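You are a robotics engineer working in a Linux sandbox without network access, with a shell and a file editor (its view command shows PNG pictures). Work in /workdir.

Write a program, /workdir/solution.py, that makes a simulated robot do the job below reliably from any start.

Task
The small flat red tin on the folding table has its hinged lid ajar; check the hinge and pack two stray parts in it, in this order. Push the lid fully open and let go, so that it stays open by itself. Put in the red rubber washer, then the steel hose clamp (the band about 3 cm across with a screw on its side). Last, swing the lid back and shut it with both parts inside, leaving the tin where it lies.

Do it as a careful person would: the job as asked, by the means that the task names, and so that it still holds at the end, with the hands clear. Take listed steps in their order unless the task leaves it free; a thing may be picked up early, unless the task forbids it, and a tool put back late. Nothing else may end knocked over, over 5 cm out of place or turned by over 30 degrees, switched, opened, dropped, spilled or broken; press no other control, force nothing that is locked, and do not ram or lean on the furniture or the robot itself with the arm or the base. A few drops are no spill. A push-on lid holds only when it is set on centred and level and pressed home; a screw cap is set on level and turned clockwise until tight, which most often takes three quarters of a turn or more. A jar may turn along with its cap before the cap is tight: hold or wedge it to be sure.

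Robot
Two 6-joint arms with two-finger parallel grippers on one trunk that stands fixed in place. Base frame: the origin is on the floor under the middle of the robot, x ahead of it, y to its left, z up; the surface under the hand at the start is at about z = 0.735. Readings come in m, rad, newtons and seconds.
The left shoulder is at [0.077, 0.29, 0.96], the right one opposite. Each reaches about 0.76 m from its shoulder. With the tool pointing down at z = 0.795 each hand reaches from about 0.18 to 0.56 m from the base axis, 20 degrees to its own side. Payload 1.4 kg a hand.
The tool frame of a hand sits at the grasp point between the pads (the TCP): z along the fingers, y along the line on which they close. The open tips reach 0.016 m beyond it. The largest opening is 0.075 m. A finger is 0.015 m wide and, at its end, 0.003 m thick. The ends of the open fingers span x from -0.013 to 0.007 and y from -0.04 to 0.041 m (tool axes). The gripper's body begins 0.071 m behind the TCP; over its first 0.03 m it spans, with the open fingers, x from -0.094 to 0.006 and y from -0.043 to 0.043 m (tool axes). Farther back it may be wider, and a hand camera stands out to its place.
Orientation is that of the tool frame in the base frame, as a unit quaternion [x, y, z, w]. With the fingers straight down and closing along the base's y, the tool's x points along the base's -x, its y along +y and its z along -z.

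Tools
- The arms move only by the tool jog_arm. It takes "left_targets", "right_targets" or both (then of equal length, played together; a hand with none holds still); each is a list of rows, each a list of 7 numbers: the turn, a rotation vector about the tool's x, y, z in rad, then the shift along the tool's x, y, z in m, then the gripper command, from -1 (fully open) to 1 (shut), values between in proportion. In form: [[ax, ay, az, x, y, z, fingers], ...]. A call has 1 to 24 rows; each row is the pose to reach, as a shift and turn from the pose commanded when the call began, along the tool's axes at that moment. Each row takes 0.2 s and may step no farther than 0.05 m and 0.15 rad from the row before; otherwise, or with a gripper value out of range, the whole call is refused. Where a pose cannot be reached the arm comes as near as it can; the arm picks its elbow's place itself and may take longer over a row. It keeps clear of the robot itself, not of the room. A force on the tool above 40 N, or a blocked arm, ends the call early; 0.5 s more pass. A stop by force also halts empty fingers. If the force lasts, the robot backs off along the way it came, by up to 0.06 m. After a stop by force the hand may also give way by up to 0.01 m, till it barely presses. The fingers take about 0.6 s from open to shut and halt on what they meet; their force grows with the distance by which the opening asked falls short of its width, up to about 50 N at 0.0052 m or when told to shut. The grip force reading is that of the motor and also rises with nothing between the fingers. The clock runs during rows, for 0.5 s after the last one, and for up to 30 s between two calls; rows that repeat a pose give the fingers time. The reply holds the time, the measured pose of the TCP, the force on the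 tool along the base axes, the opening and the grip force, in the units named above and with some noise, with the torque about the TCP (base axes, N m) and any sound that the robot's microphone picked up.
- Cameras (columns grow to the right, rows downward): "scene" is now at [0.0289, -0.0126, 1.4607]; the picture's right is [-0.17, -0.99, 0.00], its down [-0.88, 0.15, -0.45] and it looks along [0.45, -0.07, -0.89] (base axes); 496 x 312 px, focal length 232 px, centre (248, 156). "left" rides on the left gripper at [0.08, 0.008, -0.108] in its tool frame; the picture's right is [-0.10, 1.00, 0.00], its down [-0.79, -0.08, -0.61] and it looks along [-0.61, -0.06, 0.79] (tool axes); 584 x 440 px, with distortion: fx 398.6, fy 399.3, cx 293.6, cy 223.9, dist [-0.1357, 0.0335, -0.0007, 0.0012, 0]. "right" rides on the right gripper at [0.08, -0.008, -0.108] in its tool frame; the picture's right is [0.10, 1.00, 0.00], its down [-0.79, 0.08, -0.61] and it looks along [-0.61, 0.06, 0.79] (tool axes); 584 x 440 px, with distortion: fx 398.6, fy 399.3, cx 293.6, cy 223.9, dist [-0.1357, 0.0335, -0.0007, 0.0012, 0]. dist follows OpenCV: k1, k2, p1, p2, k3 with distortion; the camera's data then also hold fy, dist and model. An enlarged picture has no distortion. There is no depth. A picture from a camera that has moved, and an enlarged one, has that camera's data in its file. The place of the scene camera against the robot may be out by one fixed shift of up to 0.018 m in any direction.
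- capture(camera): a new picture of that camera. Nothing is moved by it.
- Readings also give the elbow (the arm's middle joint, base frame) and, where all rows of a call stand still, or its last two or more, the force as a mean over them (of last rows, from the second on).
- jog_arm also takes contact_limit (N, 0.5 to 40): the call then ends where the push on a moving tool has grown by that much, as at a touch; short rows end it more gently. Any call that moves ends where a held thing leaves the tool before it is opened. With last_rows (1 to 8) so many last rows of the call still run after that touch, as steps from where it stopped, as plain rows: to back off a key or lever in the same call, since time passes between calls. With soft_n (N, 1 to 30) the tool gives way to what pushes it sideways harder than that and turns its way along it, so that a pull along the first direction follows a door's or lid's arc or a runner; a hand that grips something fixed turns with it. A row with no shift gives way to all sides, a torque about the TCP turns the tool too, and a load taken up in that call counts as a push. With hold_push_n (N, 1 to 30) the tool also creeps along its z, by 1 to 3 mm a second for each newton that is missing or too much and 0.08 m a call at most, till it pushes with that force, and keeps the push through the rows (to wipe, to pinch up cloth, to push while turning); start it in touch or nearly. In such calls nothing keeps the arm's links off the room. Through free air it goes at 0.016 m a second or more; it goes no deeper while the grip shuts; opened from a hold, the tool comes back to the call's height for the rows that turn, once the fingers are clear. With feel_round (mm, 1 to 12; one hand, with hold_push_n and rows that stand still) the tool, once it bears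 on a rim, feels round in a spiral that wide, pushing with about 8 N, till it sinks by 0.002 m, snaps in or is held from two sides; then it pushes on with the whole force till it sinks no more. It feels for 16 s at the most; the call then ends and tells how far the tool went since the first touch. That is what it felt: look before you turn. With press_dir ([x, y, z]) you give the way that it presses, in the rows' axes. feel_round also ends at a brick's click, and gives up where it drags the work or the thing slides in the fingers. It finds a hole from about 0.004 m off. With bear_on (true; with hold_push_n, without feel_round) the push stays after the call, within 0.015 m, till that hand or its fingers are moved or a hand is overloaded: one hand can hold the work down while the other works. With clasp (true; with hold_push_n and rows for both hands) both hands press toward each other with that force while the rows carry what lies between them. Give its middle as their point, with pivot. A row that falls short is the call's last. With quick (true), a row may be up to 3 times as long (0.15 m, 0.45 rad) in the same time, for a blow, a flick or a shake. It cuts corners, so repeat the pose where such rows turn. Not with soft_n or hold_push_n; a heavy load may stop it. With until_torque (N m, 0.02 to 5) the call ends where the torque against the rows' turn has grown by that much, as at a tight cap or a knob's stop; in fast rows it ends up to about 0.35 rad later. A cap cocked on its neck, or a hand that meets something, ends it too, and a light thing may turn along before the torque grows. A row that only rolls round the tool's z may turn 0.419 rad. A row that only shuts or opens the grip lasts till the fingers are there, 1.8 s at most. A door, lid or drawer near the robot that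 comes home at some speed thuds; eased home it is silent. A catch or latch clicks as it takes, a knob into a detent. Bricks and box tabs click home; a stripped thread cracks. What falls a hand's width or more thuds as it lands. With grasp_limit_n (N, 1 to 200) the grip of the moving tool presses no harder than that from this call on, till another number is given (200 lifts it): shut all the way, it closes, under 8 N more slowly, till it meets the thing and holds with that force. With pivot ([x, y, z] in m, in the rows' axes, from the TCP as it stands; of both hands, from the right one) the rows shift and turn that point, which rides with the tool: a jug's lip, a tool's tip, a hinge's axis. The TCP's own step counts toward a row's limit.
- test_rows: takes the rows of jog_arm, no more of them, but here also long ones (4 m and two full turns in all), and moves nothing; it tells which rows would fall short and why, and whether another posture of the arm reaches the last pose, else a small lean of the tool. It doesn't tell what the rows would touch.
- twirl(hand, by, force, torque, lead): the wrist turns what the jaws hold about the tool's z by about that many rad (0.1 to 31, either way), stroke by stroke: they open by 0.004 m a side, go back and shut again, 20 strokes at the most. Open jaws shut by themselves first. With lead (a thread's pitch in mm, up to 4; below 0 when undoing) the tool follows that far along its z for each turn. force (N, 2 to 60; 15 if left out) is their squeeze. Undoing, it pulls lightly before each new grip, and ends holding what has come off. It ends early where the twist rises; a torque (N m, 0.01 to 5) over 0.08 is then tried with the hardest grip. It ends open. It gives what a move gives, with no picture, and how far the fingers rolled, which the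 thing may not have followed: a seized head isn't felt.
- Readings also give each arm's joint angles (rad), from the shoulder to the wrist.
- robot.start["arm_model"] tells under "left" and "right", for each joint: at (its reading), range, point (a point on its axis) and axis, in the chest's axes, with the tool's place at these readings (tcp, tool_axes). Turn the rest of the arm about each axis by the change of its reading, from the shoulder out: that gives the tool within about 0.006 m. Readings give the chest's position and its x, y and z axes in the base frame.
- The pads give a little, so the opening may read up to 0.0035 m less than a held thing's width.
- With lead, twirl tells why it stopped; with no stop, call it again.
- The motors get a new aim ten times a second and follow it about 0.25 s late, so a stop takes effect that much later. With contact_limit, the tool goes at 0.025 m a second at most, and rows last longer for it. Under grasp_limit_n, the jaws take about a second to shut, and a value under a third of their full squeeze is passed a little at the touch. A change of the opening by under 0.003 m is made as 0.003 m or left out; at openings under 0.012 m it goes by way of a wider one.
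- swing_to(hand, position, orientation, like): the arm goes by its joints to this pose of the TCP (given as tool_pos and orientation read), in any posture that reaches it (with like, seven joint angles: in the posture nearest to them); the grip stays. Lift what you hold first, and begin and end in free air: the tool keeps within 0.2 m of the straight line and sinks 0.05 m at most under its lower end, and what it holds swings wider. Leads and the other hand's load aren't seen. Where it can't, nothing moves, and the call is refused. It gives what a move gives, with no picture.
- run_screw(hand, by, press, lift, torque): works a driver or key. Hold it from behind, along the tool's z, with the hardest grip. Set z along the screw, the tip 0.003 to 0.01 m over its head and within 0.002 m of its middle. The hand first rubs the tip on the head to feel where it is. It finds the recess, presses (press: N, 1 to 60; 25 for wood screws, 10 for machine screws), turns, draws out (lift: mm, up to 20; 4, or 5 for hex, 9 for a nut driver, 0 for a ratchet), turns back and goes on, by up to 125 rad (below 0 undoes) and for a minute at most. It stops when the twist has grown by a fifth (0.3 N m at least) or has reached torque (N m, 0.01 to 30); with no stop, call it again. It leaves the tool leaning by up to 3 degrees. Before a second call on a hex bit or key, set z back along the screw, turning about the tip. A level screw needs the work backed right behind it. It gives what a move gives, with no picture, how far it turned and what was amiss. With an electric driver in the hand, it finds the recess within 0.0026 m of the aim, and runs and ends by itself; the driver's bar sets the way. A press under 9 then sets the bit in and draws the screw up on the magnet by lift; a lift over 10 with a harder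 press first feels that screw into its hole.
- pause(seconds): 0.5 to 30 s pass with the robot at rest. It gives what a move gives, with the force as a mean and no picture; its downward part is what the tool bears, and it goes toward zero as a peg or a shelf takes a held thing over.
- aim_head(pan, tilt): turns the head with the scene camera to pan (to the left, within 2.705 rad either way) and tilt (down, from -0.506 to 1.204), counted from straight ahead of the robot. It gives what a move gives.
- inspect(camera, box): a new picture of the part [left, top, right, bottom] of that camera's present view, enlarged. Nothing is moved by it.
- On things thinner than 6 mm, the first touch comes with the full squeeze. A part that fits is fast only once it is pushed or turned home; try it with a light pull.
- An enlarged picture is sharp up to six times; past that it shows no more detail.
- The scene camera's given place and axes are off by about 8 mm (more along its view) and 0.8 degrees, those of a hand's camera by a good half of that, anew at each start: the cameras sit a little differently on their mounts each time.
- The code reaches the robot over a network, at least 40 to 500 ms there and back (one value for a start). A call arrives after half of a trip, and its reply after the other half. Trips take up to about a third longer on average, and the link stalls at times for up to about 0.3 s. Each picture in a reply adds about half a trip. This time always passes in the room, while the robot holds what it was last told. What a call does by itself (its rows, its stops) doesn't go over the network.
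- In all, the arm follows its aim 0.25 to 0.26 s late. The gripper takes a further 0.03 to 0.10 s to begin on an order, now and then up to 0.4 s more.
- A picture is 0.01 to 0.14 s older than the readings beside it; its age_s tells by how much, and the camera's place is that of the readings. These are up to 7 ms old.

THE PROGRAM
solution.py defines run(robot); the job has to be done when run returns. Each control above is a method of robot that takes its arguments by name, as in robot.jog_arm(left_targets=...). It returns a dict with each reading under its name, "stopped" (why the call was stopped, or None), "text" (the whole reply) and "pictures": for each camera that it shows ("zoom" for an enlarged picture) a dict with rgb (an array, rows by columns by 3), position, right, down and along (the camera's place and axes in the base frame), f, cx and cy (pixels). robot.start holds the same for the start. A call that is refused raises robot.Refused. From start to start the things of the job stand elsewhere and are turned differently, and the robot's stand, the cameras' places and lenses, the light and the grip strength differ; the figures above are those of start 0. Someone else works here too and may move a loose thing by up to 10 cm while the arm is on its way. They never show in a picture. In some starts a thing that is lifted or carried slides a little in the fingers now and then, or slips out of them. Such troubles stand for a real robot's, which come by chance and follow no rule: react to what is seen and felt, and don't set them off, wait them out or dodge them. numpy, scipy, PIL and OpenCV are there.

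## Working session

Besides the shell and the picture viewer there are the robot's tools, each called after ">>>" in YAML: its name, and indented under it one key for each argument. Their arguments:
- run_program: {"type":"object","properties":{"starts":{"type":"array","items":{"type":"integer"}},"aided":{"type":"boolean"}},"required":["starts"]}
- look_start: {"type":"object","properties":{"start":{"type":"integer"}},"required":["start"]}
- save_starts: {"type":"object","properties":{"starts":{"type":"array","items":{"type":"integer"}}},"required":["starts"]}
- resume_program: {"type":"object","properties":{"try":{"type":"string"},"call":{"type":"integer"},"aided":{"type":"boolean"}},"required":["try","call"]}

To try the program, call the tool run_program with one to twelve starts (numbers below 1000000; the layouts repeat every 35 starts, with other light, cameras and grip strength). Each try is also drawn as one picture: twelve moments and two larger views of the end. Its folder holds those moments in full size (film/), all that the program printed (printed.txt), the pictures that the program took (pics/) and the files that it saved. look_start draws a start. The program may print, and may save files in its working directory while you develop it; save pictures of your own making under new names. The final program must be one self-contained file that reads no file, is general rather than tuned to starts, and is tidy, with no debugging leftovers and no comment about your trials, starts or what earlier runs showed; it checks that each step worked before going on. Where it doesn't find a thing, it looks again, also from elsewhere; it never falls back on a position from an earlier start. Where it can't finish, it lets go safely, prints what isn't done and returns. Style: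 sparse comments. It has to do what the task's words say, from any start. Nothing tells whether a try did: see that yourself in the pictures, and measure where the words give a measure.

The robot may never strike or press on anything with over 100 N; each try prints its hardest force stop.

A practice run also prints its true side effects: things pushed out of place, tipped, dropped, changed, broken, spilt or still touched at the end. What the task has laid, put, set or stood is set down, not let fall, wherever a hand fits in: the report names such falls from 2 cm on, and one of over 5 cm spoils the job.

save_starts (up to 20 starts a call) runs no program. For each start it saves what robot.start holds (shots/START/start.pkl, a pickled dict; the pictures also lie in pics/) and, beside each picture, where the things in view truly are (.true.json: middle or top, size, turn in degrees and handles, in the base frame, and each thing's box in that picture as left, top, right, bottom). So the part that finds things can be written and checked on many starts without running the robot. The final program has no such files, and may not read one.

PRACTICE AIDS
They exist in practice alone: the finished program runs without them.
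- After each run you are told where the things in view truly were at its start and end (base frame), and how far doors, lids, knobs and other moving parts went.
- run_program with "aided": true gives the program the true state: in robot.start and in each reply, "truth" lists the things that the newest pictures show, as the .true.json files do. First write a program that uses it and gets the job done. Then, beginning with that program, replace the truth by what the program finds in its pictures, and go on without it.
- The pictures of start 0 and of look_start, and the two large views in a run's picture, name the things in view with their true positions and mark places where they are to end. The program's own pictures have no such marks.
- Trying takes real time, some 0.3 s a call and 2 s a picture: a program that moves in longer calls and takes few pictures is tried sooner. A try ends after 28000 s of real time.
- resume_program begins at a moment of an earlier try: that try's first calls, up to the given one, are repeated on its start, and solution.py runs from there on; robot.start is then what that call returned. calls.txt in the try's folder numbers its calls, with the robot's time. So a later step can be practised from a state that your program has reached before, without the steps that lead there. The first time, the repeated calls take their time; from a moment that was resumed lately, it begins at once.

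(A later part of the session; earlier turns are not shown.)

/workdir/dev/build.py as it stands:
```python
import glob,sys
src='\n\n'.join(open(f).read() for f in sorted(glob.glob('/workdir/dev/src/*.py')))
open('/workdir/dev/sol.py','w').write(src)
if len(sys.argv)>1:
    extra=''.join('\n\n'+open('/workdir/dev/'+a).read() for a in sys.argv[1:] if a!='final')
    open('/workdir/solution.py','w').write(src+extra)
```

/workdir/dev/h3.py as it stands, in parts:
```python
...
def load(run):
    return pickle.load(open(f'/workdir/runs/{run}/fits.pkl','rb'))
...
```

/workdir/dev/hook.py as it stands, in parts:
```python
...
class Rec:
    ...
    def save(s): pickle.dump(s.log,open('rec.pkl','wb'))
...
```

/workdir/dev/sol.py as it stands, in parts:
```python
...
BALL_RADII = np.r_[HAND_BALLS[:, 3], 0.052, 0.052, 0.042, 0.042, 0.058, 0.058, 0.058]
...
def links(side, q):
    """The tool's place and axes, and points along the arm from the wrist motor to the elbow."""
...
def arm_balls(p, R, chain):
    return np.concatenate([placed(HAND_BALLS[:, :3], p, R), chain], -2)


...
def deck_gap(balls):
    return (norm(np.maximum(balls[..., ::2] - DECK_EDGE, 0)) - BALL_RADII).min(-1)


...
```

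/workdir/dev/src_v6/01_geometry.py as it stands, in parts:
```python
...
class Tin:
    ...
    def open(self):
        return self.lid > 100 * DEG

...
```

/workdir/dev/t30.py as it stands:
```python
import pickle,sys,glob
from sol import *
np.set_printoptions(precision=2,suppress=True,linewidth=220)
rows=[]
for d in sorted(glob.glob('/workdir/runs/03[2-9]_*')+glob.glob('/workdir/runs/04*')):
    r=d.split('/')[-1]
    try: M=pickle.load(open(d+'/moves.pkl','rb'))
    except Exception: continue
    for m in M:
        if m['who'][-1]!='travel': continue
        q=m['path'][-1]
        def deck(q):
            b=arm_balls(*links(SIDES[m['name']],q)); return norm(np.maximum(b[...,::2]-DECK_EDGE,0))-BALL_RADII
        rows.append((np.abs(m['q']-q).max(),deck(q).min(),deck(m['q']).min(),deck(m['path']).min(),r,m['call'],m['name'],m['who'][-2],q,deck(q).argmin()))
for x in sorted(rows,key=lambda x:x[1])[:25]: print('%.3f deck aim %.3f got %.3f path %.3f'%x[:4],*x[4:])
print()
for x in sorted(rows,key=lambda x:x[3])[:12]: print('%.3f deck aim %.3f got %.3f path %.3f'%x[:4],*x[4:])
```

>>> run_program:
  starts: [1008]
  aided: true

```text
start 1008: the program ran to its end; ended at 64 s after 29 calls; force stops 0; side effects: none; picture: runs/039_start1008/film.png
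truly, at the start (base frame, m): red tin lid middle [0.374, 0.038, 0.781], turned to 44.7 degrees (shut 0.0, open 130.0); new washer middle [0.471, 0.085, 0.738], turned -65.0 degrees; hose clamp tin middle [0.362, 0.038, 0.744], turned -90.0 degrees; hose clamp middle [0.327, 0.145, 0.739], turned 91.0 degrees; rubber eraser block middle [0.415, -0.166, 0.747], turned -10.0 degrees; flapper chain middle [0.515, 0.088, 0.738], turned -90.0 degrees; rubber stopper middle [0.413, -0.199, 0.746], turned 0.0 degrees; square key middle [0.436, -0.184, 0.742], turned -101.0 degrees; dark nut middle [0.448, -0.183, 0.741], turned 0.0 degrees; steel coupler middle [0.452, -0.202, 0.744], turned 0.0 degrees; brass slug middle [0.464, -0.185, 0.741], turned 0.0 degrees; toilet flapper middle [0.588, 0.09, 0.754], turned -23.0 degrees; carpenter pencil middle [0.479, -0.175, 0.741], turned -18.0 degrees; bagged supply tube middle [0.596, 0.259, 0.745], turned -2.0 degrees; rubber washer middle [0.48, -0.2, 0.74], turned 0.0 degrees; large socket middle [0.499, -0.201, 0.748], turned 0.0 degrees
truly, at the end (base frame, m): red tin lid middle [0.374, 0.038, 0.781], turned to 44.7 degrees (shut 0.0, open 130.0); new washer middle [0.471, 0.085, 0.738], turned -65.0 degrees; hose clamp tin middle [0.362, 0.038, 0.744], turned -90.0 degrees; hose clamp middle [0.327, 0.145, 0.739], turned 91.0 degrees; carpenter pencil middle [0.479, -0.175, 0.741], turned -18.0 degrees; flapper chain middle [0.515, 0.088, 0.738], turned -90.0 degrees; pocket screwdriver middle [0.483, -0.307, 0.744], turned -4.0 degrees; toilet flapper middle [0.588, 0.09, 0.754], turned -23.0 degrees; midget wrench pouch middle [0.605, -0.075, 0.738], turned -1.0 degrees; amber screwdriver middle [0.549, -0.154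, 0.751], turned -179.0 degrees; large roller wheel middle [0.603, 0.044, 0.747], turned to 0.7 degrees (shut 0.0, open 360.0); thin wrench middle [0.605, -0.179, 0.745], turned -4.0 degrees; half-inch wrench middle [0.608, -0.167, 0.741], turned 0.0 degrees; bagged supply tube middle [0.596, 0.259, 0.745], turned -2.0 degrees; tote tray middle [0.591, -0.244, 0.763], turned 3.0 degrees; medium wrench middle [0.609, -0.192, 0.742], turned 0.0 degrees
truly, parts that move: red tin lid turns from 0 (shut) to 130 (open) degrees: 44.7 at the start, 44.7 to 44.7 on the way, 44.7 at the end; large roller wheel turns from 0 (shut) to 360 (open) degrees: 0.7 at the start, 0.7 to 0.7 on the way, 0.7 at the end; left tool box latch turns from 0 (shut) to 100 (open) degrees: 84 at the start, 84 to 84 on the way, 84 at the end
]
left_elbow: [0.0811, 0.303, 1.2239]
right_tool_pos: [0.2476, -0.0064, 0.9043]
right_orientation: [-0.51, 0.81, 0.011, 0.288]
right_force: [3.7, 5.4, 0.1]
right_torque: [-0.05, 0.04, 0.11]
right_grip_width: 0.075
right_gripper_force: 0.0
right_joint angles: [1.147, 0.056, 0.0, 2.143, 0.428, 1.862, -0.054]
right_elbow: [0.0741, -0.268, 1.224]
right joints allow a turn about the tool's z of: [2.094, -2.094]
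chest position: [0.0001, -0.0001, 0.9602]
chest axes: [[1.0, 0.0, 0.0], [0.0, 1.0, 0.0], [0.0, 0.0, 1.0]]
head pan, tilt: [0.101, 1.051]
[[ 0.804  0.614  1.322  0.953  1.436 -0.234]
 [ 0.871  0.511  1.494  0.82   1.528 -0.204]
 [ 0.938  0.407  1.667  0.686  1.62  -0.173]
 [ 1.005  0.304  1.839  0.553  1.712 -0.143]
 [ 1.072  0.201  2.011  0.419  1.805 -0.113]
 [ 1.139  0.097  2.184  0.285  1.897 -0.083]]
aim pose [0.262 0.002 0.891] read [ 0.248 -0.006  0.904]
every row is in reach
[[ 0.266  0.007  0.886  0.009]
 [ 0.257  0.001  0.901  0.011]
 [ 0.26   0.012  0.91   0.011]
 [ 0.246 -0.003  0.924  0.021]
 [ 0.252  0.018  0.941  0.021]
 [ 0.246 -0.022  0.962  0.026]
 [ 0.212 -0.002  0.949  0.026]
 [ 0.255  0.003  0.978  0.026]
 [ 0.221  0.024  0.965  0.026]
 [ 0.264  0.029  0.995  0.026]
 [ 0.23   0.05   0.982  0.026]
 [ 0.222  0.003  0.997  0.034]
 [ 0.206 -0.007  1.021  0.034]
 [ 0.19  -0.018  1.046  0.036]
 [ 0.186 -0.05   1.005  0.016]
 [ 0.181 -0.079  0.975  0.016]
 [ 0.177 -0.108  0.94   0.025]
 [ 0.204  0.013  1.068  0.052]
 [ 0.173 -0.054  1.109  0.052]
 [ 0.154 -0.096  1.148  0.042]
 [ 0.134 -0.139  1.188  0.042]
 [ 0.115 -0.181  1.228  0.058]
 [ 0.095 -0.223  1.268  0.058]
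 [ 0.079 -0.259  1.223  0.058]]
time_s: 63.5
left_tool_pos: [0.3062, 0.3387, 1.0201]
left_orientation: [-0.074, 0.996, -0.002, 0.047]
left_force: [-2.0, -1.0, -0.9]
left_mean force: [-1.75, -0.74, -1.23]
left_torque: [-0.04, -0.02, 0.02]
left_grip_width: 0.075
left_gripper_force: 0.0
left_joint angles: [-0.161, 0.005, 0.0, 1.649, 1.395, 1.56, -0.012]
left_elbow: [0.0811, 0.303, 1.2239]
right_tool_pos: [0.2474, -0.0074, 0.9031]
right_orientation: [-0.511, 0.81, 0.01, 0.287]
right_force: [1.5, 2.9, 0.2]
right_mean force: [1.75, 3.29, 0.18]
right_torque: [-0.05, 0.05, 0.05]
right_grip_width: 0.075
right_gripper_force: 0.2
right_joint angles: [1.145, 0.056, 0.0, 2.145, 0.428, 1.861, -0.056]
right_elbow: [0.0741, -0.268, 1.224]
chest position: [0.0001, -0.0001, 0.9602]
chest axes: [[1.0, 0.0, 0.0], [0.0, 1.0, 0.0], [0.0, 0.0, 1.0]]
head pan, tilt: [0.101, 1.051]
t 64 cpu 3 calls 30
```

```bash
cd /workdir/dev; python build.py hook.py; ls sol.py; python t30.py | cut -c1-200; python - <<'E'
import sys; sys.path.insert(0,'/workdir/dev')
from sol import *
for q in ([1.139,0.097,2.184,0.285,1.897,-0.083],[1.147,0.056,2.143,0.428,1.862,-0.054]):
    b=arm_balls(*links(1,np.array(q))); print(deck_gap(b), b[16])
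E
```

```text
sol.py
0.010 deck aim -0.004 got -0.004 path -0.004 034_start179 27 right calibrate [1.2  0.08 2.28 0.41 2.14 0.41] 16
0.121 deck aim -0.003 got 0.016 path -0.003 034_start168 27 right calibrate [1.3  0.24 2.11 0.33 2.15 0.17] 16
0.007 deck aim -0.003 got -0.002 path -0.003 033_start164 27 right calibrate [1.16 0.14 2.24 0.41 2.12 0.28] 16
0.077 deck aim -0.003 got 0.011 path -0.003 033_start168 27 right calibrate [1.3  0.24 2.11 0.33 2.15 0.17] 16
0.097 deck aim -0.002 got 0.011 path -0.002 034_start168 81 right calibrate [1.3  0.24 2.11 0.33 2.15 0.17] 16
0.010 deck aim -0.002 got -0.000 path -0.002 032_start153 27 right calibrate [1.23 0.1  2.27 0.39 2.21 0.31] 16
0.103 deck aim -0.002 got 0.013 path -0.002 034_start168 54 right calibrate [1.3  0.24 2.11 0.33 2.15 0.17] 16
0.018 deck aim 0.002 got 0.000 path 0.002 032_start159 27 right calibrate [1.18 0.15 2.19 0.41 2.13 0.29] 16
0.010 deck aim 0.002 got 0.003 path 0.002 034_start178 27 right calibrate [1.12 0.03 2.34 0.44 2.16 0.3 ] 16
0.008 deck aim 0.004 got 0.006 path 0.004 034_start181 27 right calibrate [1.06 0.05 2.3  0.43 2.2  0.3 ] 16
0.008 deck aim 0.005 got 0.004 path 0.005 033_start166 27 right calibrate [ 1.02 -0.01  2.39  0.51  2.19  0.33] 16
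0.011 deck aim 0.006 got 0.008 path 0.006 033_start161 27 right calibrate [1.2  0.2  2.13 0.39 2.15 0.19] 16
0.010 deck aim 0.006 got 0.006 path 0.006 033_start163 27 right calibrate [1.07 0.14 2.23 0.39 2.19 0.25] 16
0.006 deck aim 0.007 got 0.008 path 0.007 032_start154 27 right calibrate [1.11 0.15 2.2  0.41 2.19 0.24] 16
0.013 deck aim 0.008 got 0.010 path 0.008 032_start160 27 right calibrate [1.13 0.13 2.24 0.44 2.13 0.17] 16
0.026 deck aim 0.008 got 0.007 path 0.008 032_start150 27 right calibrate [1.31 0.01 2.33 0.49 2.17 0.35] 16
0.008 deck aim 0.008 got 0.008 path 0.008 034_start176 27 right calibrate [1.23 0.28 2.06 0.46 2.11 0.14] 16
0.009 deck aim 0.009 got 0.008 path 0.009 032_start152 27 right calibrate [0.93 0.08 2.29 0.41 2.15 0.31] 16
0.011 deck aim 0.009 got 0.010 path 0.009 033_start162 27 right calibrate [1.09 0.17 2.18 0.4  2.12 0.21] 16
0.012 deck aim 0.010 got 0.012 path 0.010 033_start165 27 right calibrate [1.11 0.2  2.15 0.42 2.15 0.2 ] 16
0.014 deck aim 0.011 got 0.013 path 0.011 034_start173 27 right calibrate [0.99 0.11 2.24 0.39 2.09 0.28] 16
0.014 deck aim 0.013 got 0.014 path 0.013 033_start167 27 right calibrate [1.11 0.25 2.1  0.38 2.17 0.19] 16
0.010 deck aim 0.013 got 0.014 path 0.013 034_start167 27 right calibrate [1.11 0.25 2.1  0.38 2.17 0.2 ] 16
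0.008 deck aim 0.014 got 0.014 path 0.014 033_start169 27 right calibrate [1.03 0.17 2.19 0.45 2.14 0.21] 16
0.009 deck aim 0.015 got 0.012 path 0.015 034_start180 27 right calibrate [0.9  0.1  2.27 0.44 2.15 0.28] 16

0.010 deck aim -0.004 got -0.004 path -0.004 034_start179 27 right calibrate [1.2  0.08 2.28 0.41 2.14 0.41] 16
0.121 deck aim -0.003 got 0.016 path -0.003 034_start168 27 right calibrate [1.3  0.24 2.11 0.33 2.15 0.17] 16
0.007 deck aim -0.003 got -0.002 path -0.003 033_start164 27 right calibrate [1.16 0.14 2.24 0.41 2.12 0.28] 16
0.077 deck aim -0.003 got 0.011 path -0.003 033_start168 27 right calibrate [1.3  0.24 2.11 0.33 2.15 0.17] 16
0.097 deck aim -0.002 got 0.011 path -0.002 034_start168 81 right calibrate [1.3  0.24 2.11 0.33 2.15 0.17] 16
0.010 deck aim -0.002 got -0.000 path -0.002 032_start153 27 right calibrate [1.23 0.1  2.27 0.39 2.21 0.31] 16
0.103 deck aim -0.002 got 0.013 path -0.002 034_start168 54 right calibrate [1.3  0.24 2.11 0.33 2.15 0.17] 16
0.018 deck aim 0.002 got 0.000 path 0.002 032_start159 27 right calibrate [1.18 0.15 2.19 0.41 2.13 0.29] 16
0.010 deck aim 0.002 got 0.003 path 0.002 034_start178 27 right calibrate [1.12 0.03 2.34 0.44 2.16 0.3 ] 16
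0.008 deck aim 0.004 got 0.006 path 0.004 034_start181 27 right calibrate [1.06 0.05 2.3  0.43 2.2  0.3 ] 16
0.008 deck aim 0.005 got 0.004 path 0.005 033_start166 27 right calibrate [ 1.02 -0.01  2.39  0.51  2.19  0.33] 16
0.011 deck aim 0.006 got 0.008 path 0.006 033_start161 27 right calibrate [1.2  0.2  2.13 0.39 2.15 0.19] 16
0.03440696830789351 [ 0.17682893 -0.10798714  0.93961349]
0.04735678212837897 [ 0.1658096  -0.11556656  0.96059711]
```

```bash
cd /workdir/dev; cat > t31.py <<'E'
import pickle,sys,glob
from sol import *
np.set_printoptions(precision=2,suppress=True,linewidth=220)
rows=[]
for d in sorted(glob.glob('/workdir/runs/02[5-9]_*')+glob.glob('/workdir/runs/03*')+glob.glob('/workdir/runs/04*')):
    r=d.split('/')[-1]
    try: M=pickle.load(open(d+'/moves.pkl','rb'))
    except Exception: continue
    for m in M:
        if m['pressing']: continue
        q=m['path'][-1]
        rows.append((np.abs(m['q']-q).max(),r,m['call'],m['name'],m['who'][-2:],q,m['q']-q,m['F'],m['T']))
print(len(rows))
for x in sorted(rows,key=lambda x:-x[0])[:25]: print('%.3f'%x[0],*x[1:])
print()
for x in sorted([x for x in rows if x[5][3]<0.36 and x[5][2]>1.9],key=lambda x:x[5][3])[:30]: print('%.3f'%x[0],*x[1:])
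E
python t31.py | cut -c1-220
```

```text
7313
1.324 031_start150 90 right ['park', 'travel'] [-0.15  0.    1.65  1.4   1.57  0.  ] [ 1.32  0.41 -0.45 -0.24  0.3  -0.88] [-3.5, -1.2, -0.9] [0.15, -0.07, 0.0]
1.324 031_start150 96 right ['park', 'travel'] [-0.15  0.    1.65  1.4   1.57  0.  ] [ 1.32  0.41 -0.45 -0.24  0.3  -0.88] [-3.7, -1.4, -1.6] [0.17, -0.04, 0.02]
1.324 031_start150 97 right ['retreat', 'travel'] [-0.15  0.    1.65  1.4   1.57  0.  ] [ 1.32  0.41 -0.45 -0.24  0.3  -0.88] [-3.2, 0.0, 0.2] [0.15, -0.05, -0.01]
1.324 031_start150 93 right ['park', 'travel'] [-0.15  0.    1.65  1.4   1.57  0.  ] [ 1.32  0.41 -0.45 -0.24  0.3  -0.88] [-3.3, -1.3, -1.1] [0.13, -0.1, -0.01]
1.324 031_start150 94 right ['retreat', 'travel'] [-0.15  0.    1.65  1.4   1.57  0.  ] [ 1.32  0.41 -0.45 -0.24  0.3  -0.88] [-4.2, -1.6, -0.7] [0.17, -0.04, 0.0]
1.324 031_start150 91 right ['retreat', 'travel'] [-0.15  0.    1.65  1.4   1.57  0.  ] [ 1.32  0.41 -0.45 -0.24  0.3  -0.88] [-3.8, -1.6, -1.6] [0.17, -0.06, -0.01]
1.323 031_start150 102 right ['retreat', 'travel'] [-0.15  0.    1.65  1.4   1.57  0.  ] [ 1.32  0.41 -0.45 -0.24  0.3  -0.88] [-3.7, 0.1, -0.9] [0.17, -0.04, -0.03]
1.323 031_start150 99 right ['park', 'travel'] [-0.15  0.    1.65  1.4   1.57  0.  ] [ 1.32  0.41 -0.45 -0.24  0.3  -0.88] [-4.2, -0.4, -1.6] [0.14, -0.04, -0.06]
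1.323 031_start150 100 right ['retreat', 'travel'] [-0.15  0.    1.65  1.4   1.57  0.  ] [ 1.32  0.41 -0.45 -0.24  0.3  -0.88] [-3.3, -0.8, -0.6] [0.18, -0.06, -0.02]
1.322 031_start150 87 right ['park', 'travel'] [-0.15  0.    1.65  1.4   1.57  0.  ] [ 1.32  0.41 -0.44 -0.24  0.3  -0.88] [-2.2, 1.1, 1.0] [0.13, -0.06, 0.01]
1.322 031_start150 88 right ['retreat', 'travel'] [-0.15  0.    1.65  1.4   1.57  0.  ] [ 1.32  0.42 -0.45 -0.24  0.3  -0.88] [-1.9, 0.8, 0.2] [0.13, -0.06, -0.04]
1.322 031_start150 85 right ['retreat', 'travel'] [-0.15  0.    1.65  1.4   1.57  0.  ] [ 1.32  0.41 -0.44 -0.24  0.3  -0.88] [-2.2, 2.6, 0.6] [0.13, -0.03, -0.01]
1.320 031_start150 84 right ['park', 'travel'] [-0.15  0.    1.65  1.4   1.57  0.  ] [ 1.32  0.41 -0.44 -0.24  0.3  -0.88] [-0.8, 2.3, 0.6] [0.11, -0.05, 0.0]
1.316 031_start150 82 right ['retreat', 'travel'] [-0.15  0.    1.65  1.4   1.57  0.  ] [ 1.32  0.41 -0.44 -0.22  0.3  -0.88] [-2.9, -0.3, -1.5] [0.07, -0.03, 0.03]
1.316 031_start150 81 right ['park', 'travel'] [-0.15  0.    1.65  1.4   1.57  0.  ] [ 1.32  0.41 -0.44 -0.22  0.3  -0.88] [-1.3, 2.3, 0.7] [0.02, 0.01, -0.03]
1.309 031_start150 75 right ['retreat', 'travel'] [-0.15  0.    1.65  1.4   1.57  0.  ] [ 1.31  0.4  -0.32 -0.27  0.3  -0.88] [-3.8, -4.8, -0.6] [0.05, -0.05, -0.02]
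1.302 031_start150 79 right ['retreat', 'travel'] [-0.15  0.    1.65  1.4   1.57  0.  ] [ 1.3   0.42 -0.41 -0.23  0.3  -0.88] [-2.6, -3.7, -2.7] [0.04, -0.02, -0.03]
1.301 031_start150 78 right ['park', 'travel'] [-0.15  0.    1.65  1.4   1.57  0.  ] [ 1.3   0.42 -0.41 -0.23  0.3  -0.88] [-1.2, -3.3, -2.7] [0.06, -0.02, 0.0]
1.059 027_start33 171 left ['carry', 'carry'] [ 0.67  0.97  1.25  0.46  1.01 -0.75] [ 0.16 -0.54  1.06 -0.74  0.46  0.69] [0.0, -0.3, -0.8] [0.02, -0.02, 0.0]
0.991 031_start150 80 left ['retreat', 'travel'] [-0.15  0.    1.65  1.4   1.57  0.  ] [ 0.56  0.99 -0.43 -0.27 -0.75 -0.33] [9.9, -4.2, -4.6] [0.05, 0.05, -0.05]
0.977 031_start150 83 left ['retreat', 'travel'] [-0.15  0.    1.65  1.4   1.57  0.  ] [ 0.56  0.98 -0.44 -0.26 -0.75 -0.34] [3.1, -1.1, -3.8] [-0.07, -0.01, 0.03]
0.974 031_start150 86 left ['retreat', 'travel'] [-0.15  0.    1.65  1.4   1.57  0.  ] [ 0.55  0.97 -0.44 -0.26 -0.75 -0.33] [3.7, -0.1, -4.0] [-0.04, 0.01, -0.01]
0.964 031_start150 95 left ['retreat', 'travel'] [-0.15  0.    1.65  1.4   1.57  0.  ] [ 0.55  0.96 -0.44 -0.26 -0.75 -0.33] [3.5, -0.7, -4.8] [-0.01, -0.04, -0.02]
0.964 031_start150 92 left ['retreat', 'travel'] [-0.15  0.    1.65  1.4   1.57  0.  ] [ 0.55  0.96 -0.44 -0.26 -0.75 -0.33] [3.2, -0.1, -4.5] [-0.04, -0.04, -0.01]
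0.963 031_start150 101 left ['retreat', 'travel'] [-0.15  0.    1.65  1.4   1.57  0.  ] [ 0.55  0.96 -0.45 -0.26 -0.75 -0.33] [3.8, -1.8, -3.4] [-0.04, -0.04, -0.01]

0.004 034_start175 80 left ['line_up', 'travel'] [ 0.73  0.55  2.51 -0.92  1.42 -1.66] [-0. -0.  0. -0.  0.  0.] [0.6, -0.3, 3.7] [0.11, 0.12, 0.1]
0.009 034_start175 86 left ['hold_tin', 'glide'] [ 0.75  0.79  2.27 -0.92  1.43 -1.65] [-0.   -0.    0.   -0.01  0.    0.  ] [-2.8, 0.6, 3.8] [0.08, 0.03, 0.0]
0.015 034_start175 105 left ['back_off', 'glide'] [ 0.74  0.56  2.51 -0.92  1.42 -1.66] [ 0.01 -0.02  0.    0.01  0.01  0.  ] [1.2, -3.3, -7.0] [-0.02, -0.1, 0.1]
0.010 034_start175 84 left ['settle', 'glide'] [ 0.75  0.77  2.27 -0.9   1.43 -1.65] [-0.    0.   -0.    0.01 -0.    0.  ] [2.4, -1.0, -3.4] [-0.01, 0.07, -0.01]
0.019 034_start175 82 left ['go_in', 'glide'] [ 0.75  0.77  2.27 -0.9   1.43 -1.65] [-0.    0.01  0.01 -0.02 -0.   -0.  ] [-2.1, 3.4, 1.8] [-0.06, -0.14, -0.01]
0.011 034_start175 83 left ['settle', 'glide'] [ 0.75  0.77  2.27 -0.9   1.43 -1.65] [-0.    0.   -0.    0.01 -0.    0.  ] [0.8, 0.3, -0.7] [0.02, 0.07, -0.03]
0.013 034_start175 85 left ['settle', 'glide'] [ 0.75  0.77  2.27 -0.9   1.43 -1.65] [ 0.   -0.01 -0.    0.01  0.   -0.  ] [3.6, -1.9, -6.0] [-0.07, -0.01, -0.02]
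0.012 034_start175 104 left ['back_off', 'glide'] [ 0.76  0.78  2.27 -0.9   1.44 -1.64] [-0.   -0.    0.   -0.01  0.   -0.  ] [2.0, -1.2, -5.3] [-0.09, -0.09, -0.06]
0.009 026_start21 117 left ['hold_tin', 'glide'] [ 0.55  0.61  2.38 -0.66  1.36  1.05] [-0.    0.01 -0.    0.01 -0.   -0.  ] [-3.0, 0.7, 2.2] [0.05, 0.03, -0.01]
0.006 026_start21 131 left ['back_off', 'glide'] [ 0.55  0.59  2.39 -0.64  1.36  1.04] [ 0.    0.   -0.01  0.    0.   -0.  ] [0.9, -0.7, -3.6] [-0.04, -0.04, -0.01]
0.004 026_start21 115 left ['settle', 'glide'] [ 0.55  0.59  2.38 -0.64  1.36  1.05] [-0.  0. -0.  0.  0. -0.] [-0.6, -0.4, 2.0] [0.01, -0.03, 0.01]
0.018 026_start21 113 left ['go_in', 'glide'] [ 0.55  0.59  2.38 -0.64  1.36  1.05] [ 0.    0.    0.02 -0.02  0.   -0.  ] [-1.2, 2.3, 3.1] [0.03, 0.04, -0.08]
0.007 026_start21 114 left ['settle', 'glide'] [ 0.55  0.59  2.38 -0.64  1.36  1.05] [-0.   -0.   -0.   -0.01 -0.    0.  ] [-2.3, 2.2, 1.4] [-0.01, -0.09, 0.0]
0.003 026_start21 116 left ['settle', 'glide'] [ 0.55  0.59  2.38 -0.64  1.36  1.05] [ 0.  0. -0.  0. -0. -0.] [1.7, 0.1, -5.5] [-0.01, -0.11, -0.1]
0.007 033_start168 185 left ['hold_tin', 'glide'] [ 0.57  0.47  2.61 -0.61  1.12 -1.22] [ 0.   -0.    0.01  0.    0.    0.  ] [-0.4, 0.9, 2.1] [0.0, 0.06, -0.04]
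0.016 033_start168 200 left ['back_off', 'glide'] [ 0.57  0.45  2.61 -0.6   1.12 -1.22] [ 0.    0.    0.01 -0.02  0.01  0.01] [0.7, -0.9, -1.5] [-0.08, -0.04, -0.04]
0.017 033_start168 182 left ['go_in', 'glide'] [ 0.57  0.44  2.61 -0.59  1.11 -1.22] [-0.    0.    0.   -0.02  0.   -0.  ] [-1.2, 1.9, 3.9] [0.06, 0.05, -0.01]
0.008 033_start168 183 left ['settle', 'glide'] [ 0.57  0.44  2.61 -0.59  1.11 -1.22] [ 0.   -0.   -0.   -0.01  0.    0.01] [0.5, 0.7, 1.2] [0.03, 0.09, -0.05]
0.005 033_start168 184 left ['settle', 'glide'] [ 0.57  0.44  2.61 -0.59  1.11 -1.22] [-0.   -0.   -0.    0.   -0.    0.01] [-0.5, -0.2, 2.2] [0.01, 0.0, 0.02]
0.009 036_start183 134 right ['hold_tin', 'glide'] [ 0.72  0.49  2.5  -0.56  1.7  -1.32] [-0.    0.    0.   -0.01 -0.   -0.  ] [-0.3, -0.2, 3.2] [-0.06, 0.07, 0.01]
0.007 031_start148 136 right ['hold_tin', 'glide'] [ 0.75  0.5   2.5  -0.56  1.75 -1.27] [-0.    0.    0.   -0.01 -0.   -0.  ] [-2.0, -2.0, 3.6] [-0.03, 0.0, 0.0]
0.008 031_start148 149 right ['back_off', 'glide'] [ 0.75  0.48  2.5  -0.55  1.75 -1.27] [-0.01  0.    0.   -0.01 -0.01 -0.  ] [1.5, 2.6, -4.8] [0.03, -0.1, -0.03]
0.007 036_start183 148 right ['back_off', 'glide'] [ 0.72  0.48  2.5  -0.54  1.7  -1.32] [-0.    0.    0.   -0.01 -0.   -0.  ] [1.0, 0.5, -0.7] [-0.02, -0.05, 0.01]
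0.009 025_start30 137 left ['settle', 'glide'] [ 0.62  0.44  2.54 -0.54  1.51  1.67] [-0.    0.01 -0.   -0.01 -0.    0.  ] [0.2, -1.3, -2.8] [0.0, 0.04, 0.03]
0.007 025_start30 140 left ['settle', 'glide'] [ 0.62  0.44  2.54 -0.54  1.51  1.67] [ 0.   -0.    0.    0.01  0.    0.  ] [2.3, -0.4, -2.6] [0.03, 0.06, -0.01]
0.010 025_start30 136 left ['go_in', 'glide'] [ 0.62  0.44  2.54 -0.54  1.51  1.67] [ 0.    0.01  0.   -0.   -0.    0.01] [-2.1, 2.9, 3.5] [-0.01, 0.06, -0.03]
0.005 025_start30 138 left ['settle', 'glide'] [ 0.62  0.44  2.54 -0.54  1.51  1.67] [ 0. -0.  0. -0. -0. -0.] [1.4, -1.6, -2.3] [-0.03, 0.08, -0.01]
0.012 025_start30 139 left ['settle', 'glide'] [ 0.62  0.44  2.54 -0.54  1.51  1.67] [-0.   -0.   -0.    0.01 -0.   -0.  ] [-0.7, -0.9, -2.7] [-0.03, -0.05, 0.02]
0.004 033_start167 88 right ['hold_tin', 'glide'] [ 0.81  0.59  2.39 -0.54  1.58 -1.76] [ 0. -0. -0.  0. -0.  0.] [0.0, 0.0, 3.5] [-0.04, 0.11, 0.02]
0.015 036_start183 132 right ['go_in', 'glide'] [ 0.72  0.47  2.5  -0.54  1.7  -1.32] [-0.01 -0.    0.01 -0.   -0.01 -0.01] [-4.3, -3.1, 3.9] [-0.06, 0.08, -0.05]
```

View /workdir/runs/039_start1008/film.png

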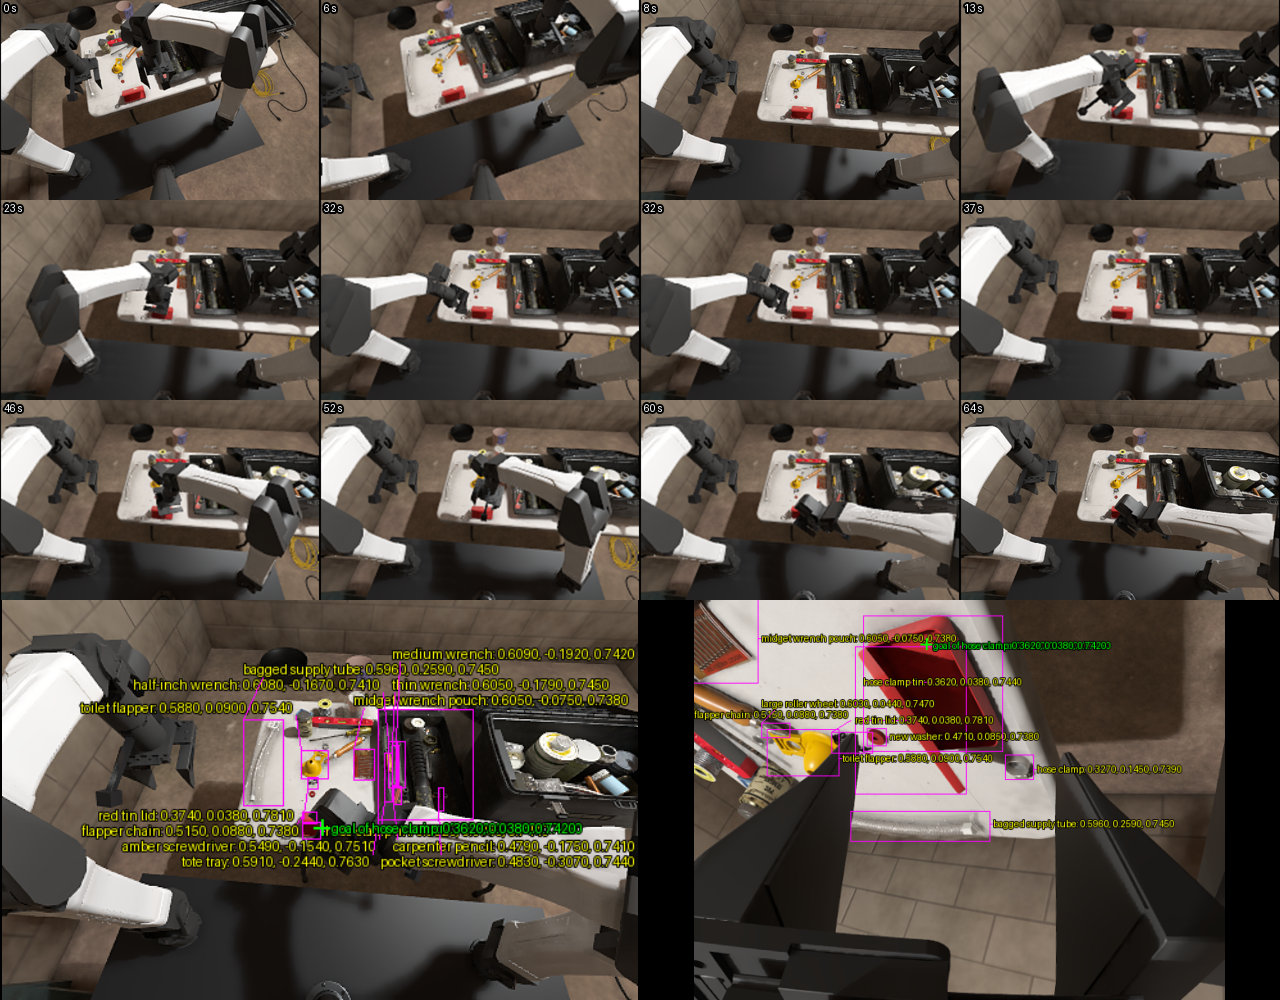

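```bash
cd /workdir; cat > solution.py <<'E'
def show(r):
    print(r["right_tool_pos"], r["right_joint angles"], r["right_force"], r["right_torque"], r["stopped"], [l for l in r["text"].split("\n") if ":" not in l or "short" in l or "reach" in l])
def run(robot):
    show(robot.start)
    for n in (1, 3, 8):
        show(robot.jog_arm(right_targets=[[0, 0, 0, 0, 0, 0, -1]] * n))
    print(robot.test_rows(right_targets=[[0, 0, 0, 0, 0, 0.02, -1]])["text"])
    show(robot.jog_arm(right_targets=[[0, 0, 0, 0, 0, 0.01, -1]] * 3))
    show(robot.jog_arm(right_targets=[[0, 0, 0, 0, 0, -0.03, -1]] * 3))
    show(robot.jog_arm(right_targets=[[0, 0, 0, 0, 0, 0.01*k, -1] for k in (1,2)]))
E
```

```text
(no output)
```

>>> resume_program:
  try: "039_start1008"
  call: 27

```text
start 1008: the program ran to its end; ended at 69 s after 7 calls; force stops 0; side effects: none; picture: runs/040_start1008/film.png
truly, at the start (base frame, m): red tin lid middle [0.374, 0.038, 0.781], turned to 44.7 degrees (shut 0.0, open 130.0); new washer middle [0.471, 0.085, 0.738], turned -65.0 degrees; hose clamp tin middle [0.362, 0.038, 0.744], turned -90.0 degrees; hose clamp middle [0.327, 0.145, 0.739], turned 91.0 degrees; rubber eraser block middle [0.415, -0.166, 0.747], turned -10.0 degrees; flapper chain middle [0.515, 0.088, 0.738], turned -90.0 degrees; rubber stopper middle [0.413, -0.199, 0.746], turned 0.0 degrees; square key middle [0.436, -0.184, 0.742], turned -101.0 degrees; dark nut middle [0.448, -0.183, 0.741], turned 0.0 degrees; steel coupler middle [0.452, -0.202, 0.744], turned 0.0 degrees; brass slug middle [0.464, -0.185, 0.741], turned 0.0 degrees; toilet flapper middle [0.588, 0.09, 0.754], turned -23.0 degrees; carpenter pencil middle [0.479, -0.175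, 0.741], turned -18.0 degrees; bagged supply tube middle [0.596, 0.259, 0.745], turned -2.0 degrees; rubber washer middle [0.48, -0.2, 0.74], turned 0.0 degrees; large socket middle [0.499, -0.201, 0.748], turned 0.0 degrees
truly, at the end (base frame, m): red tin lid middle [0.374, 0.038, 0.781], turned to 44.7 degrees (shut 0.0, open 130.0); new washer middle [0.471, 0.085, 0.738], turned -65.0 degrees; hose clamp tin middle [0.362, 0.038, 0.744], turned -90.0 degrees; hose clamp middle [0.327, 0.145, 0.739], turned 91.0 degrees; carpenter pencil middle [0.479, -0.175, 0.741], turned -18.0 degrees; flapper chain middle [0.515, 0.088, 0.738], turned -90.0 degrees; pocket screwdriver middle [0.483, -0.307, 0.744], turned -4.0 degrees; toilet flapper middle [0.588, 0.09, 0.754], turned -23.0 degrees; midget wrench pouch middle [0.605, -0.075, 0.738], turned -1.0 degrees; large roller wheel middle [0.603, 0.044, 0.747], turned to 0.7 degrees (shut 0.0, open 360.0); amber screwdriver middle [0.549, -0.154, 0.751], turned -179.0 degrees; bagged supply tube middle [0.596, 0.259, 0.745], turned -2.0 degrees; thin wrench middle [0.605, -0.179, 0.745], turned -4.0 degrees; half-inch wrench middle [0.608, -0.167, 0.741], turned 0.0 degrees; tote tray middle [0.591, -0.244, 0.763], turned 3.0 degrees; medium wrench middle [0.609, -0.192, 0.742], turned 0.0 degrees
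truly, parts that move: red tin lid turns from 0 (shut) to 130 (open) degrees: 44.7 at the start, 44.7 to 44.7 on the way, 44.7 at the end; large roller wheel turns from 0 (shut) to 360 (open) degrees: 0.7 at the start, 0.7 to 0.7 on the way, 0.7 at the end
[0.2476, -0.0065, 0.9041] [1.147, 0.056, 0.0, 2.143, 0.428, 1.862, -0.054] [2.9, 5.5, 0.0] [-0.08, 0.06, 0.09] None []
[0.2475, -0.0074, 0.9031] [1.145, 0.056, 0.0, 2.145, 0.428, 1.861, -0.056] [1.6, 3.6, -0.3] [-0.04, 0.0, 0.05] None []
[0.2475, -0.0074, 0.9031] [1.145, 0.056, 0.0, 2.145, 0.428, 1.861, -0.056] [2.7, 4.4, 1.6] [-0.03, 0.04, 0.04] None []
[0.2474, -0.0075, 0.903] [1.145, 0.056, 0.0, 2.147, 0.428, 1.861, -0.056] [2.1, 3.1, 0.2] [-0.03, 0.06, 0.03] None []
every row is in reach
[0.2512, -0.0027, 0.9014] [1.141, 0.065, 0.0, 2.15, 0.389, 1.861, -0.058] [-0.3, -0.1, 1.8] [-0.04, 0.02, 0.01] None []
[0.2383, -0.0125, 0.9192] [1.166, -0.005, 0.0, 2.143, 0.483, 1.873, -0.038] [0.6, 2.1, -0.9] [0.04, 0.02, 0.0] None []
[0.2464, -0.0068, 0.908] [1.154, 0.035, 0.0, 2.155, 0.419, 1.871, -0.049] [-1.8, -0.5, 1.6] [-0.03, 0.03, -0.05] None []
```

```bash
cd /workdir/dev; cat > t32.py <<'E'
import pickle,sys,glob
from sol import *
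np.set_printoptions(precision=3,suppress=True,linewidth=220)
for d,lo,hi in (('039_start1008',17,28),('034_start168',17,28)):
    M=pickle.load(open('/workdir/runs/'+d+'/moves.pkl','rb'))
    for m in M:
        if lo<=m['call']<=hi:
            q=m['path'][-1]; print(m['call'],m['name'],len(m['path']),'aim',q,'res',m['q']-q,'c0-q0',m['c0']-m['q0'],m['F'],m['T'])
    m=[m for m in M if m['call']==27][0]; print(np.vstack([m['q0'],m['path']]))
E
python t32.py
```

```text
17 left 14 aim [-0.15  0.    1.65  1.4   1.57  0.  ] res [-0.01   0.004  0.003 -0.006 -0.011 -0.014] c0-q0 [-0.003 -0.004  0.007 -0.005 -0.004 -0.004] [-3.5, -0.4, -2.1] [-0.08, -0.08, -0.03]
19 right 15 aim [0.858 0.397 1.439 1.13  1.574 0.018] res [-0.003  0.004  0.    -0.001 -0.     0.002] c0-q0 [-0.001  0.004 -0.011  0.003 -0.003 -0.004] [0.8, 0.9, 2.2] [-0.02, 0.03, 0.0]
21 right 12 aim [ 0.934  0.39   1.601  0.876  1.585 -1.02 ] res [-0.001  0.002 -0.002  0.     0.006  0.001] c0-q0 [ 0.003  0.007  0.007 -0.004 -0.004  0.002] [4.1, 5.0, 1.5] [-0.01, 0.05, -0.08]
23 right 20 aim [0.86  0.457 1.486 0.918 1.573 0.998] res [ 0.002  0.002 -0.002  0.005  0.003 -0.003] c0-q0 [ 0.003 -0.011  0.007 -0.005 -0.002 -0.004] [-2.1, -2.8, -1.1] [-0.02, 0.0, 0.07]
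25 right 12 aim [ 0.604  0.928  0.8    1.424  1.152 -0.33 ] res [-0.    -0.004  0.005 -0.07   0.008  0.006] c0-q0 [-0.003  0.009 -0.005  0.    -0.004  0.004] [-13.6, -7.6, -3.7] [0.22, -0.44, -0.04]
27 right 8 aim [ 1.139  0.097  2.184  0.285  1.897 -0.083] res [ 0.007 -0.041 -0.042  0.143 -0.035  0.028] c0-q0 [-0.003  0.011 -0.007  0.005 -0.004 -0.004] [3.7, 5.4, 0.1] [-0.05, 0.04, 0.11]
[[ 0.604  0.924  0.805  1.354  1.16  -0.324]
 [ 0.671  0.821  0.977  1.22   1.252 -0.294]
 [ 0.737  0.717  1.15   1.087  1.344 -0.264]
 [ 0.804  0.614  1.322  0.953  1.436 -0.234]
 [ 0.871  0.511  1.494  0.82   1.528 -0.204]
 [ 0.938  0.407  1.667  0.686  1.62  -0.173]
 [ 1.005  0.304  1.839  0.553  1.712 -0.143]
 [ 1.072  0.201  2.011  0.419  1.805 -0.113]
 [ 1.139  0.097  2.184  0.285  1.897 -0.083]]
17 left 14 aim [-0.15  0.    1.65  1.4   1.57  0.  ] res [-0.013  0.009  0.002 -0.005 -0.013 -0.016] c0-q0 [-0.003 -0.008  0.007 -0.005 -0.004 -0.004] [-3.9, -1.6, -2.9] [0.0, -0.08, -0.05]
19 right 15 aim [0.858 0.405 1.428 1.134 1.574 0.019] res [0.    0.002 0.003 0.002 0.001 0.008] c0-q0 [-0.003 -0.008  0.004 -0.002  0.001 -0.004] [0.9, 1.3, 2.4] [-0.07, 0.06, -0.04]
21 right 12 aim [ 0.929  0.447  1.551  0.881  1.587 -1.026] res [ 0.001 -0.     0.001  0.002  0.002  0.004] c0-q0 [ 0.003  0.009  0.004 -0.005  0.003 -0.004] [-0.3, -0.2, 2.2] [-0.08, 0.0, -0.08]
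23 right 20 aim [0.865 0.474 1.499 0.891 1.577 1.001] res [ 0.002 -0.004  0.012 -0.008 -0.002 -0.003] c0-q0 [ 0.002  0.011  0.006 -0.005  0.002 -0.004] [-2.3, -2.7, -0.6] [0.01, -0.03, 0.08]
25 right 12 aim [ 0.598  0.941  0.809  1.408  1.146 -0.335] res [ 0.001  0.007 -0.015 -0.058  0.002  0.004] c0-q0 [-0.003  0.011 -0.007  0.005 -0.002  0.004] [-12.3, -6.2, -2.9] [0.27, -0.48, -0.06]
27 right 10 aim [1.302 0.244 2.109 0.326 2.147 0.167] res [ 0.006 -0.035 -0.029  0.121 -0.037  0.021] c0-q0 [-0.003  0.004  0.007  0.005 -0.004 -0.004] [0.7, 6.1, -0.9] [-0.05, 0.03, 0.05]
28 right 19 aim [-0.15  0.    1.65  1.4   1.57  0.  ] res [-0.024 -0.035  0.033 -0.014 -0.03  -0.022] c0-q0 [-0.003  0.011  0.007 -0.005  0.004 -0.004] [0.8, -1.2, 1.0] [-0.03, 0.0, 0.06]
[[ 0.599  0.949  0.794  1.35   1.148 -0.331]
 [ 0.67   0.878  0.925  1.247  1.248 -0.281]
 [ 0.74   0.808  1.057  1.145  1.348 -0.231]
 [ 0.81   0.737  1.188  1.042  1.448 -0.182]
 [ 0.88   0.667  1.32   0.94   1.547 -0.132]
 [ 0.951  0.596  1.451  0.838  1.647 -0.082]
 [ 1.021  0.526  1.583  0.735  1.747 -0.032]
 [ 1.091  0.455  1.714  0.633  1.847  0.017]
 [ 1.161  0.385  1.846  0.531  1.947  0.067]
 [ 1.232  0.315  1.977  0.428  2.047  0.117]
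 [ 1.302  0.244  2.109  0.326  2.147  0.167]]
```

```bash
cd /workdir; cat > solution.py <<'E'
def show(r):
    print(r["right_tool_pos"], r["right_joint angles"], r["right_force"], r["right_torque"], r["stopped"])
def run(robot):
    show(robot.start)
    robot.capture(camera="right")
    robot.capture(camera="left")
    robot.inspect(camera="scene", box=[200, 40, 440, 190])
    show(robot.pause(seconds=1.0))
    show(robot.jog_arm(right_targets=[[0, 0, 0, 0, 0, -0.02, -1]] * 3))
    show(robot.jog_arm(right_targets=[[0, 0, 0, 0, 0, -0.02, -1]] * 3))
    show(robot.jog_arm(right_targets=[[0, 0, 0, 0.02, 0, 0, -1]] * 3))
    show(robot.jog_arm(right_targets=[[0, -0.1, 0, 0.0, 0, 0, -1]] * 3))
E
cd dev; python - <<'E'
import pickle
from sol import *
np.set_printoptions(precision=3,suppress=True,linewidth=220)
q=np.array([0.604,0.924,0.805,1.354,1.16,-0.324])
print(np.c_[arm_balls(*links(1,q)),BALL_RADII])
s=pickle.load(open(sorted(__import__('glob').glob('/workdir/shots/*/start.pkl'))[0],'rb'))
print([ (j['range']) for j in s['arm_model']['right']['joints']] if 'joints' in s['arm_model']['right'] else s['arm_model']['right'])
E
```

```text
[[ 0.403  0.006  0.899  0.009]
 [ 0.406 -0.     0.915  0.011]
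 [ 0.416  0.011  0.92   0.011]
 [ 0.415 -0.005  0.94   0.021]
 [ 0.432  0.015  0.948  0.021]
 [ 0.44  -0.026  0.966  0.026]
 [ 0.408 -0.004  0.982  0.026]
 [ 0.459 -0.001  0.972  0.026]
 [ 0.427  0.021  0.987  0.026]
 [ 0.479  0.024  0.978  0.026]
 [ 0.446  0.046  0.993  0.026]
 [ 0.449 -0.001  1.009  0.034]
 [ 0.455 -0.012  1.037  0.034]
 [ 0.46  -0.024  1.066  0.036]
 [ 0.427 -0.054  1.039  0.016]
 [ 0.401 -0.081  1.02   0.016]
 [ 0.372 -0.109  0.998  0.025]
 [ 0.493 -0.001  1.068  0.052]
 [ 0.457 -0.026  1.14   0.052]
 [ 0.407 -0.061  1.149  0.042]
 [ 0.357 -0.095  1.159  0.042]
 [ 0.307 -0.129  1.169  0.058]
 [ 0.258 -0.164  1.178  0.058]
 [ 0.25  -0.169  1.119  0.058]]
{'at': [0.38345, 0.38467, 0.0, 1.50447, 1.24931, 1.56242, 0.38101], 'range': [[-2.58309, 3.01942], [-1.53589, 2.05949], [0.0, 0.0], [0.03491, 3.05433], [-1.53589, 1.53589], [0.03491, 3.10669], [-2.05949, 2.05949]], 'point': [[0.06, -0.3, -0.0409], [0.0785, -0.2925, 0.0], [0.0785, -0.2925, 0.0], [0.1704, -0.2554, 0.2447], [0.4036, -0.1613, 0.225], [0.4405, -0.1465, 0.1511], [0.4038, -0.161, 0.1157]], 'axis': [[0.0, 0.0, 1.0], [-0.3742, 0.9274, 0.0], [0.0, 0.0, 0.0], [-0.3742, 0.9274, 0.0], [-0.3742, 0.9274, 0.0], [-0.9274, -0.3742, -0.0032], [-0.0002, 0.009, -1.0]], 'slides': [False, False, False, False, False, False, False], 'tcp': [0.3598, -0.1599, -0.0153], 'tool_axes': [[-1.0, -0.0026, 0.0002], [-0.0026, 1.0, 0.009], [-0.0002, 0.009, -1.0]]}
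```

>>> resume_program:
  try: "039_start1008"
  call: 25

```text
start 1008: the program ran to its end; ended at 64 s after 8 calls; force stops 0; side effects: none; picture: runs/041_start1008/film.png
truly, at the start (base frame, m): red tin lid middle [0.374, 0.038, 0.781], turned to 44.7 degrees (shut 0.0, open 130.0); new washer middle [0.471, 0.085, 0.738], turned -65.0 degrees; hose clamp tin middle [0.362, 0.038, 0.744], turned -90.0 degrees; hose clamp middle [0.327, 0.145, 0.739], turned 91.0 degrees; rubber eraser block middle [0.415, -0.166, 0.747], turned -10.0 degrees; flapper chain middle [0.515, 0.088, 0.738], turned -90.0 degrees; rubber stopper middle [0.413, -0.199, 0.746], turned 0.0 degrees; square key middle [0.436, -0.184, 0.742], turned -101.0 degrees; dark nut middle [0.448, -0.183, 0.741], turned 0.0 degrees; steel coupler middle [0.452, -0.202, 0.744], turned 0.0 degrees; brass slug middle [0.464, -0.185, 0.741], turned 0.0 degrees; toilet flapper middle [0.588, 0.09, 0.754], turned -23.0 degrees; carpenter pencil middle [0.479, -0.175, 0.741], turned -18.0 degrees; bagged supply tube middle [0.596, 0.259, 0.745], turned -2.0 degrees; rubber washer middle [0.48, -0.2, 0.74], turned 0.0 degrees; large socket middle [0.499, -0.201, 0.748], turned 0.0 degrees
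truly, at the end (base frame, m): red tin lid middle [0.374, 0.038, 0.781], turned to 44.7 degrees (shut 0.0, open 130.0); new washer middle [0.471, 0.085, 0.738], turned -65.0 degrees; hose clamp tin middle [0.362, 0.038, 0.744], turned -90.0 degrees; hose clamp middle [0.327, 0.145, 0.739], turned 91.0 degrees; rubber eraser block middle [0.415, -0.166, 0.747], turned -10.0 degrees; square key middle [0.436, -0.184, 0.742], turned -101.0 degrees; rubber stopper middle [0.413, -0.199, 0.746], turned 0.0 degrees; dark nut middle [0.448, -0.183, 0.741], turned 0.0 degrees; brass slug middle [0.464, -0.185, 0.741], turned 0.0 degrees; carpenter pencil middle [0.479, -0.175, 0.741], turned -18.0 degrees; steel coupler middle [0.452, -0.202, 0.744], turned 0.0 degrees; rubber washer middle [0.48, -0.2, 0.74], turned 0.0 degrees; large socket middle [0.499, -0.201, 0.748], turned 0.0 degrees; flapper chain middle [0.515, 0.088, 0.738], turned -90.0 degrees; midget wrench pouch middle [0.605, -0.075, 0.738], turned -1.0 degrees; amber screwdriver middle [0.549, -0.154, 0.751], turned -179.0 degrees
truly, parts that move: red tin lid turns from 0 (shut) to 130 (open) degrees: 44.7 at the start, 44.7 to 44.7 on the way, 44.7 at the end; large roller wheel turns from 0 (shut) to 360 (open) degrees: 0.7 at the start, 0.7 to 0.7 on the way, 0.7 at the end; small roller wheel turns from 0 (shut) to 360 (open) degrees: 0.4 at the start, 0.4 to 0.4 on the way, 0.4 at the end
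[0.4032, 0.0018, 0.9057] [0.604, 0.925, 0.0, 0.803, 1.354, 1.159, -0.325] [-13.5, -6.1, -4.6] [0.24, -0.46, -0.07] None
[0.4041, 0.0021, 0.9067] [0.604, 0.925, 0.0, 0.801, 1.354, 1.157, -0.332] [-5.8, -3.2, -2.1] [0.24, -0.43, 0.0] None
[0.4286, 0.0092, 0.9248] [0.586, 0.93, 0.0, 0.707, 1.337, 1.157, -0.349] [-15.2, -7.4, -7.0] [0.65, -1.05, -0.03] None
[0.4358, 0.0116, 0.9261] [0.583, 0.948, 0.0, 0.672, 1.332, 1.157, -0.353] [-2.0, 2.0, -3.4] [0.72, -1.18, -0.05] None
[0.398, -0.0214, 0.9184] [0.569, 0.85, 0.0, 0.892, 1.375, 1.155, -0.365] [7.5, 6.2, -0.1] [0.15, -0.39, -0.03] None
[0.3845, -0.03, 0.9227] [0.553, 0.717, 0.0, 1.11, 1.257, 1.121, -0.347] [6.3, 2.3, 1.1] [-0.05, -0.01, -0.01] None
```

```bash
cd /workdir; ls runs/041_start1008/pics; python - <<'E'
from PIL import Image
import glob
fs=sorted(glob.glob('runs/041_start1008/pics/*.png'))
print(fs)
ims=[Image.open(f).convert('RGB') for f in fs if '000_' not in f or 'scene' in f][:4]
im=Image.new('RGB',(1500,1000))
for i,p in enumerate(ims): im.paste(p.resize((750,int(750*p.height/p.width))),((i%2)*750,(i//2)*500))
im.save('/tmp/v.png')
E
cd dev; python - <<'E'
import pickle,glob
import numpy as np
np.set_printoptions(precision=1,suppress=True,linewidth=220)
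for d in ('039_start1008','034_start168','036_start168'):
    F=pickle.load(open('/workdir/runs/'+d+'/fits.pkl','rb')); s=F[-1][1]
    print(d,np.degrees(s[:6]),np.degrees(s[18:24]))
E
```

```text
034_right.json
034_right.png
035_left.json
035_left.png
037_zoom.json
037_zoom.png
['runs/041_start1008/pics/034_right.png', 'runs/041_start1008/pics/035_left.png', 'runs/041_start1008/pics/037_zoom.png']
039_start1008 [-0.  -0.1  0.5 -0.8 -0.1 -1. ] [-0.1  0.1  0.2  5.4 -0.2  2.5]
034_start168 [ 0.   0.1  0.5 -1.  -0.2 -0.9] [-0.   0.   0.1  5.9 -0.4  3.5]
036_start168 [ 0.  -0.   0.3 -0.6 -0.3 -0.8] [-0.  -0.   0.1  5.8 -0.3  3.4]
```

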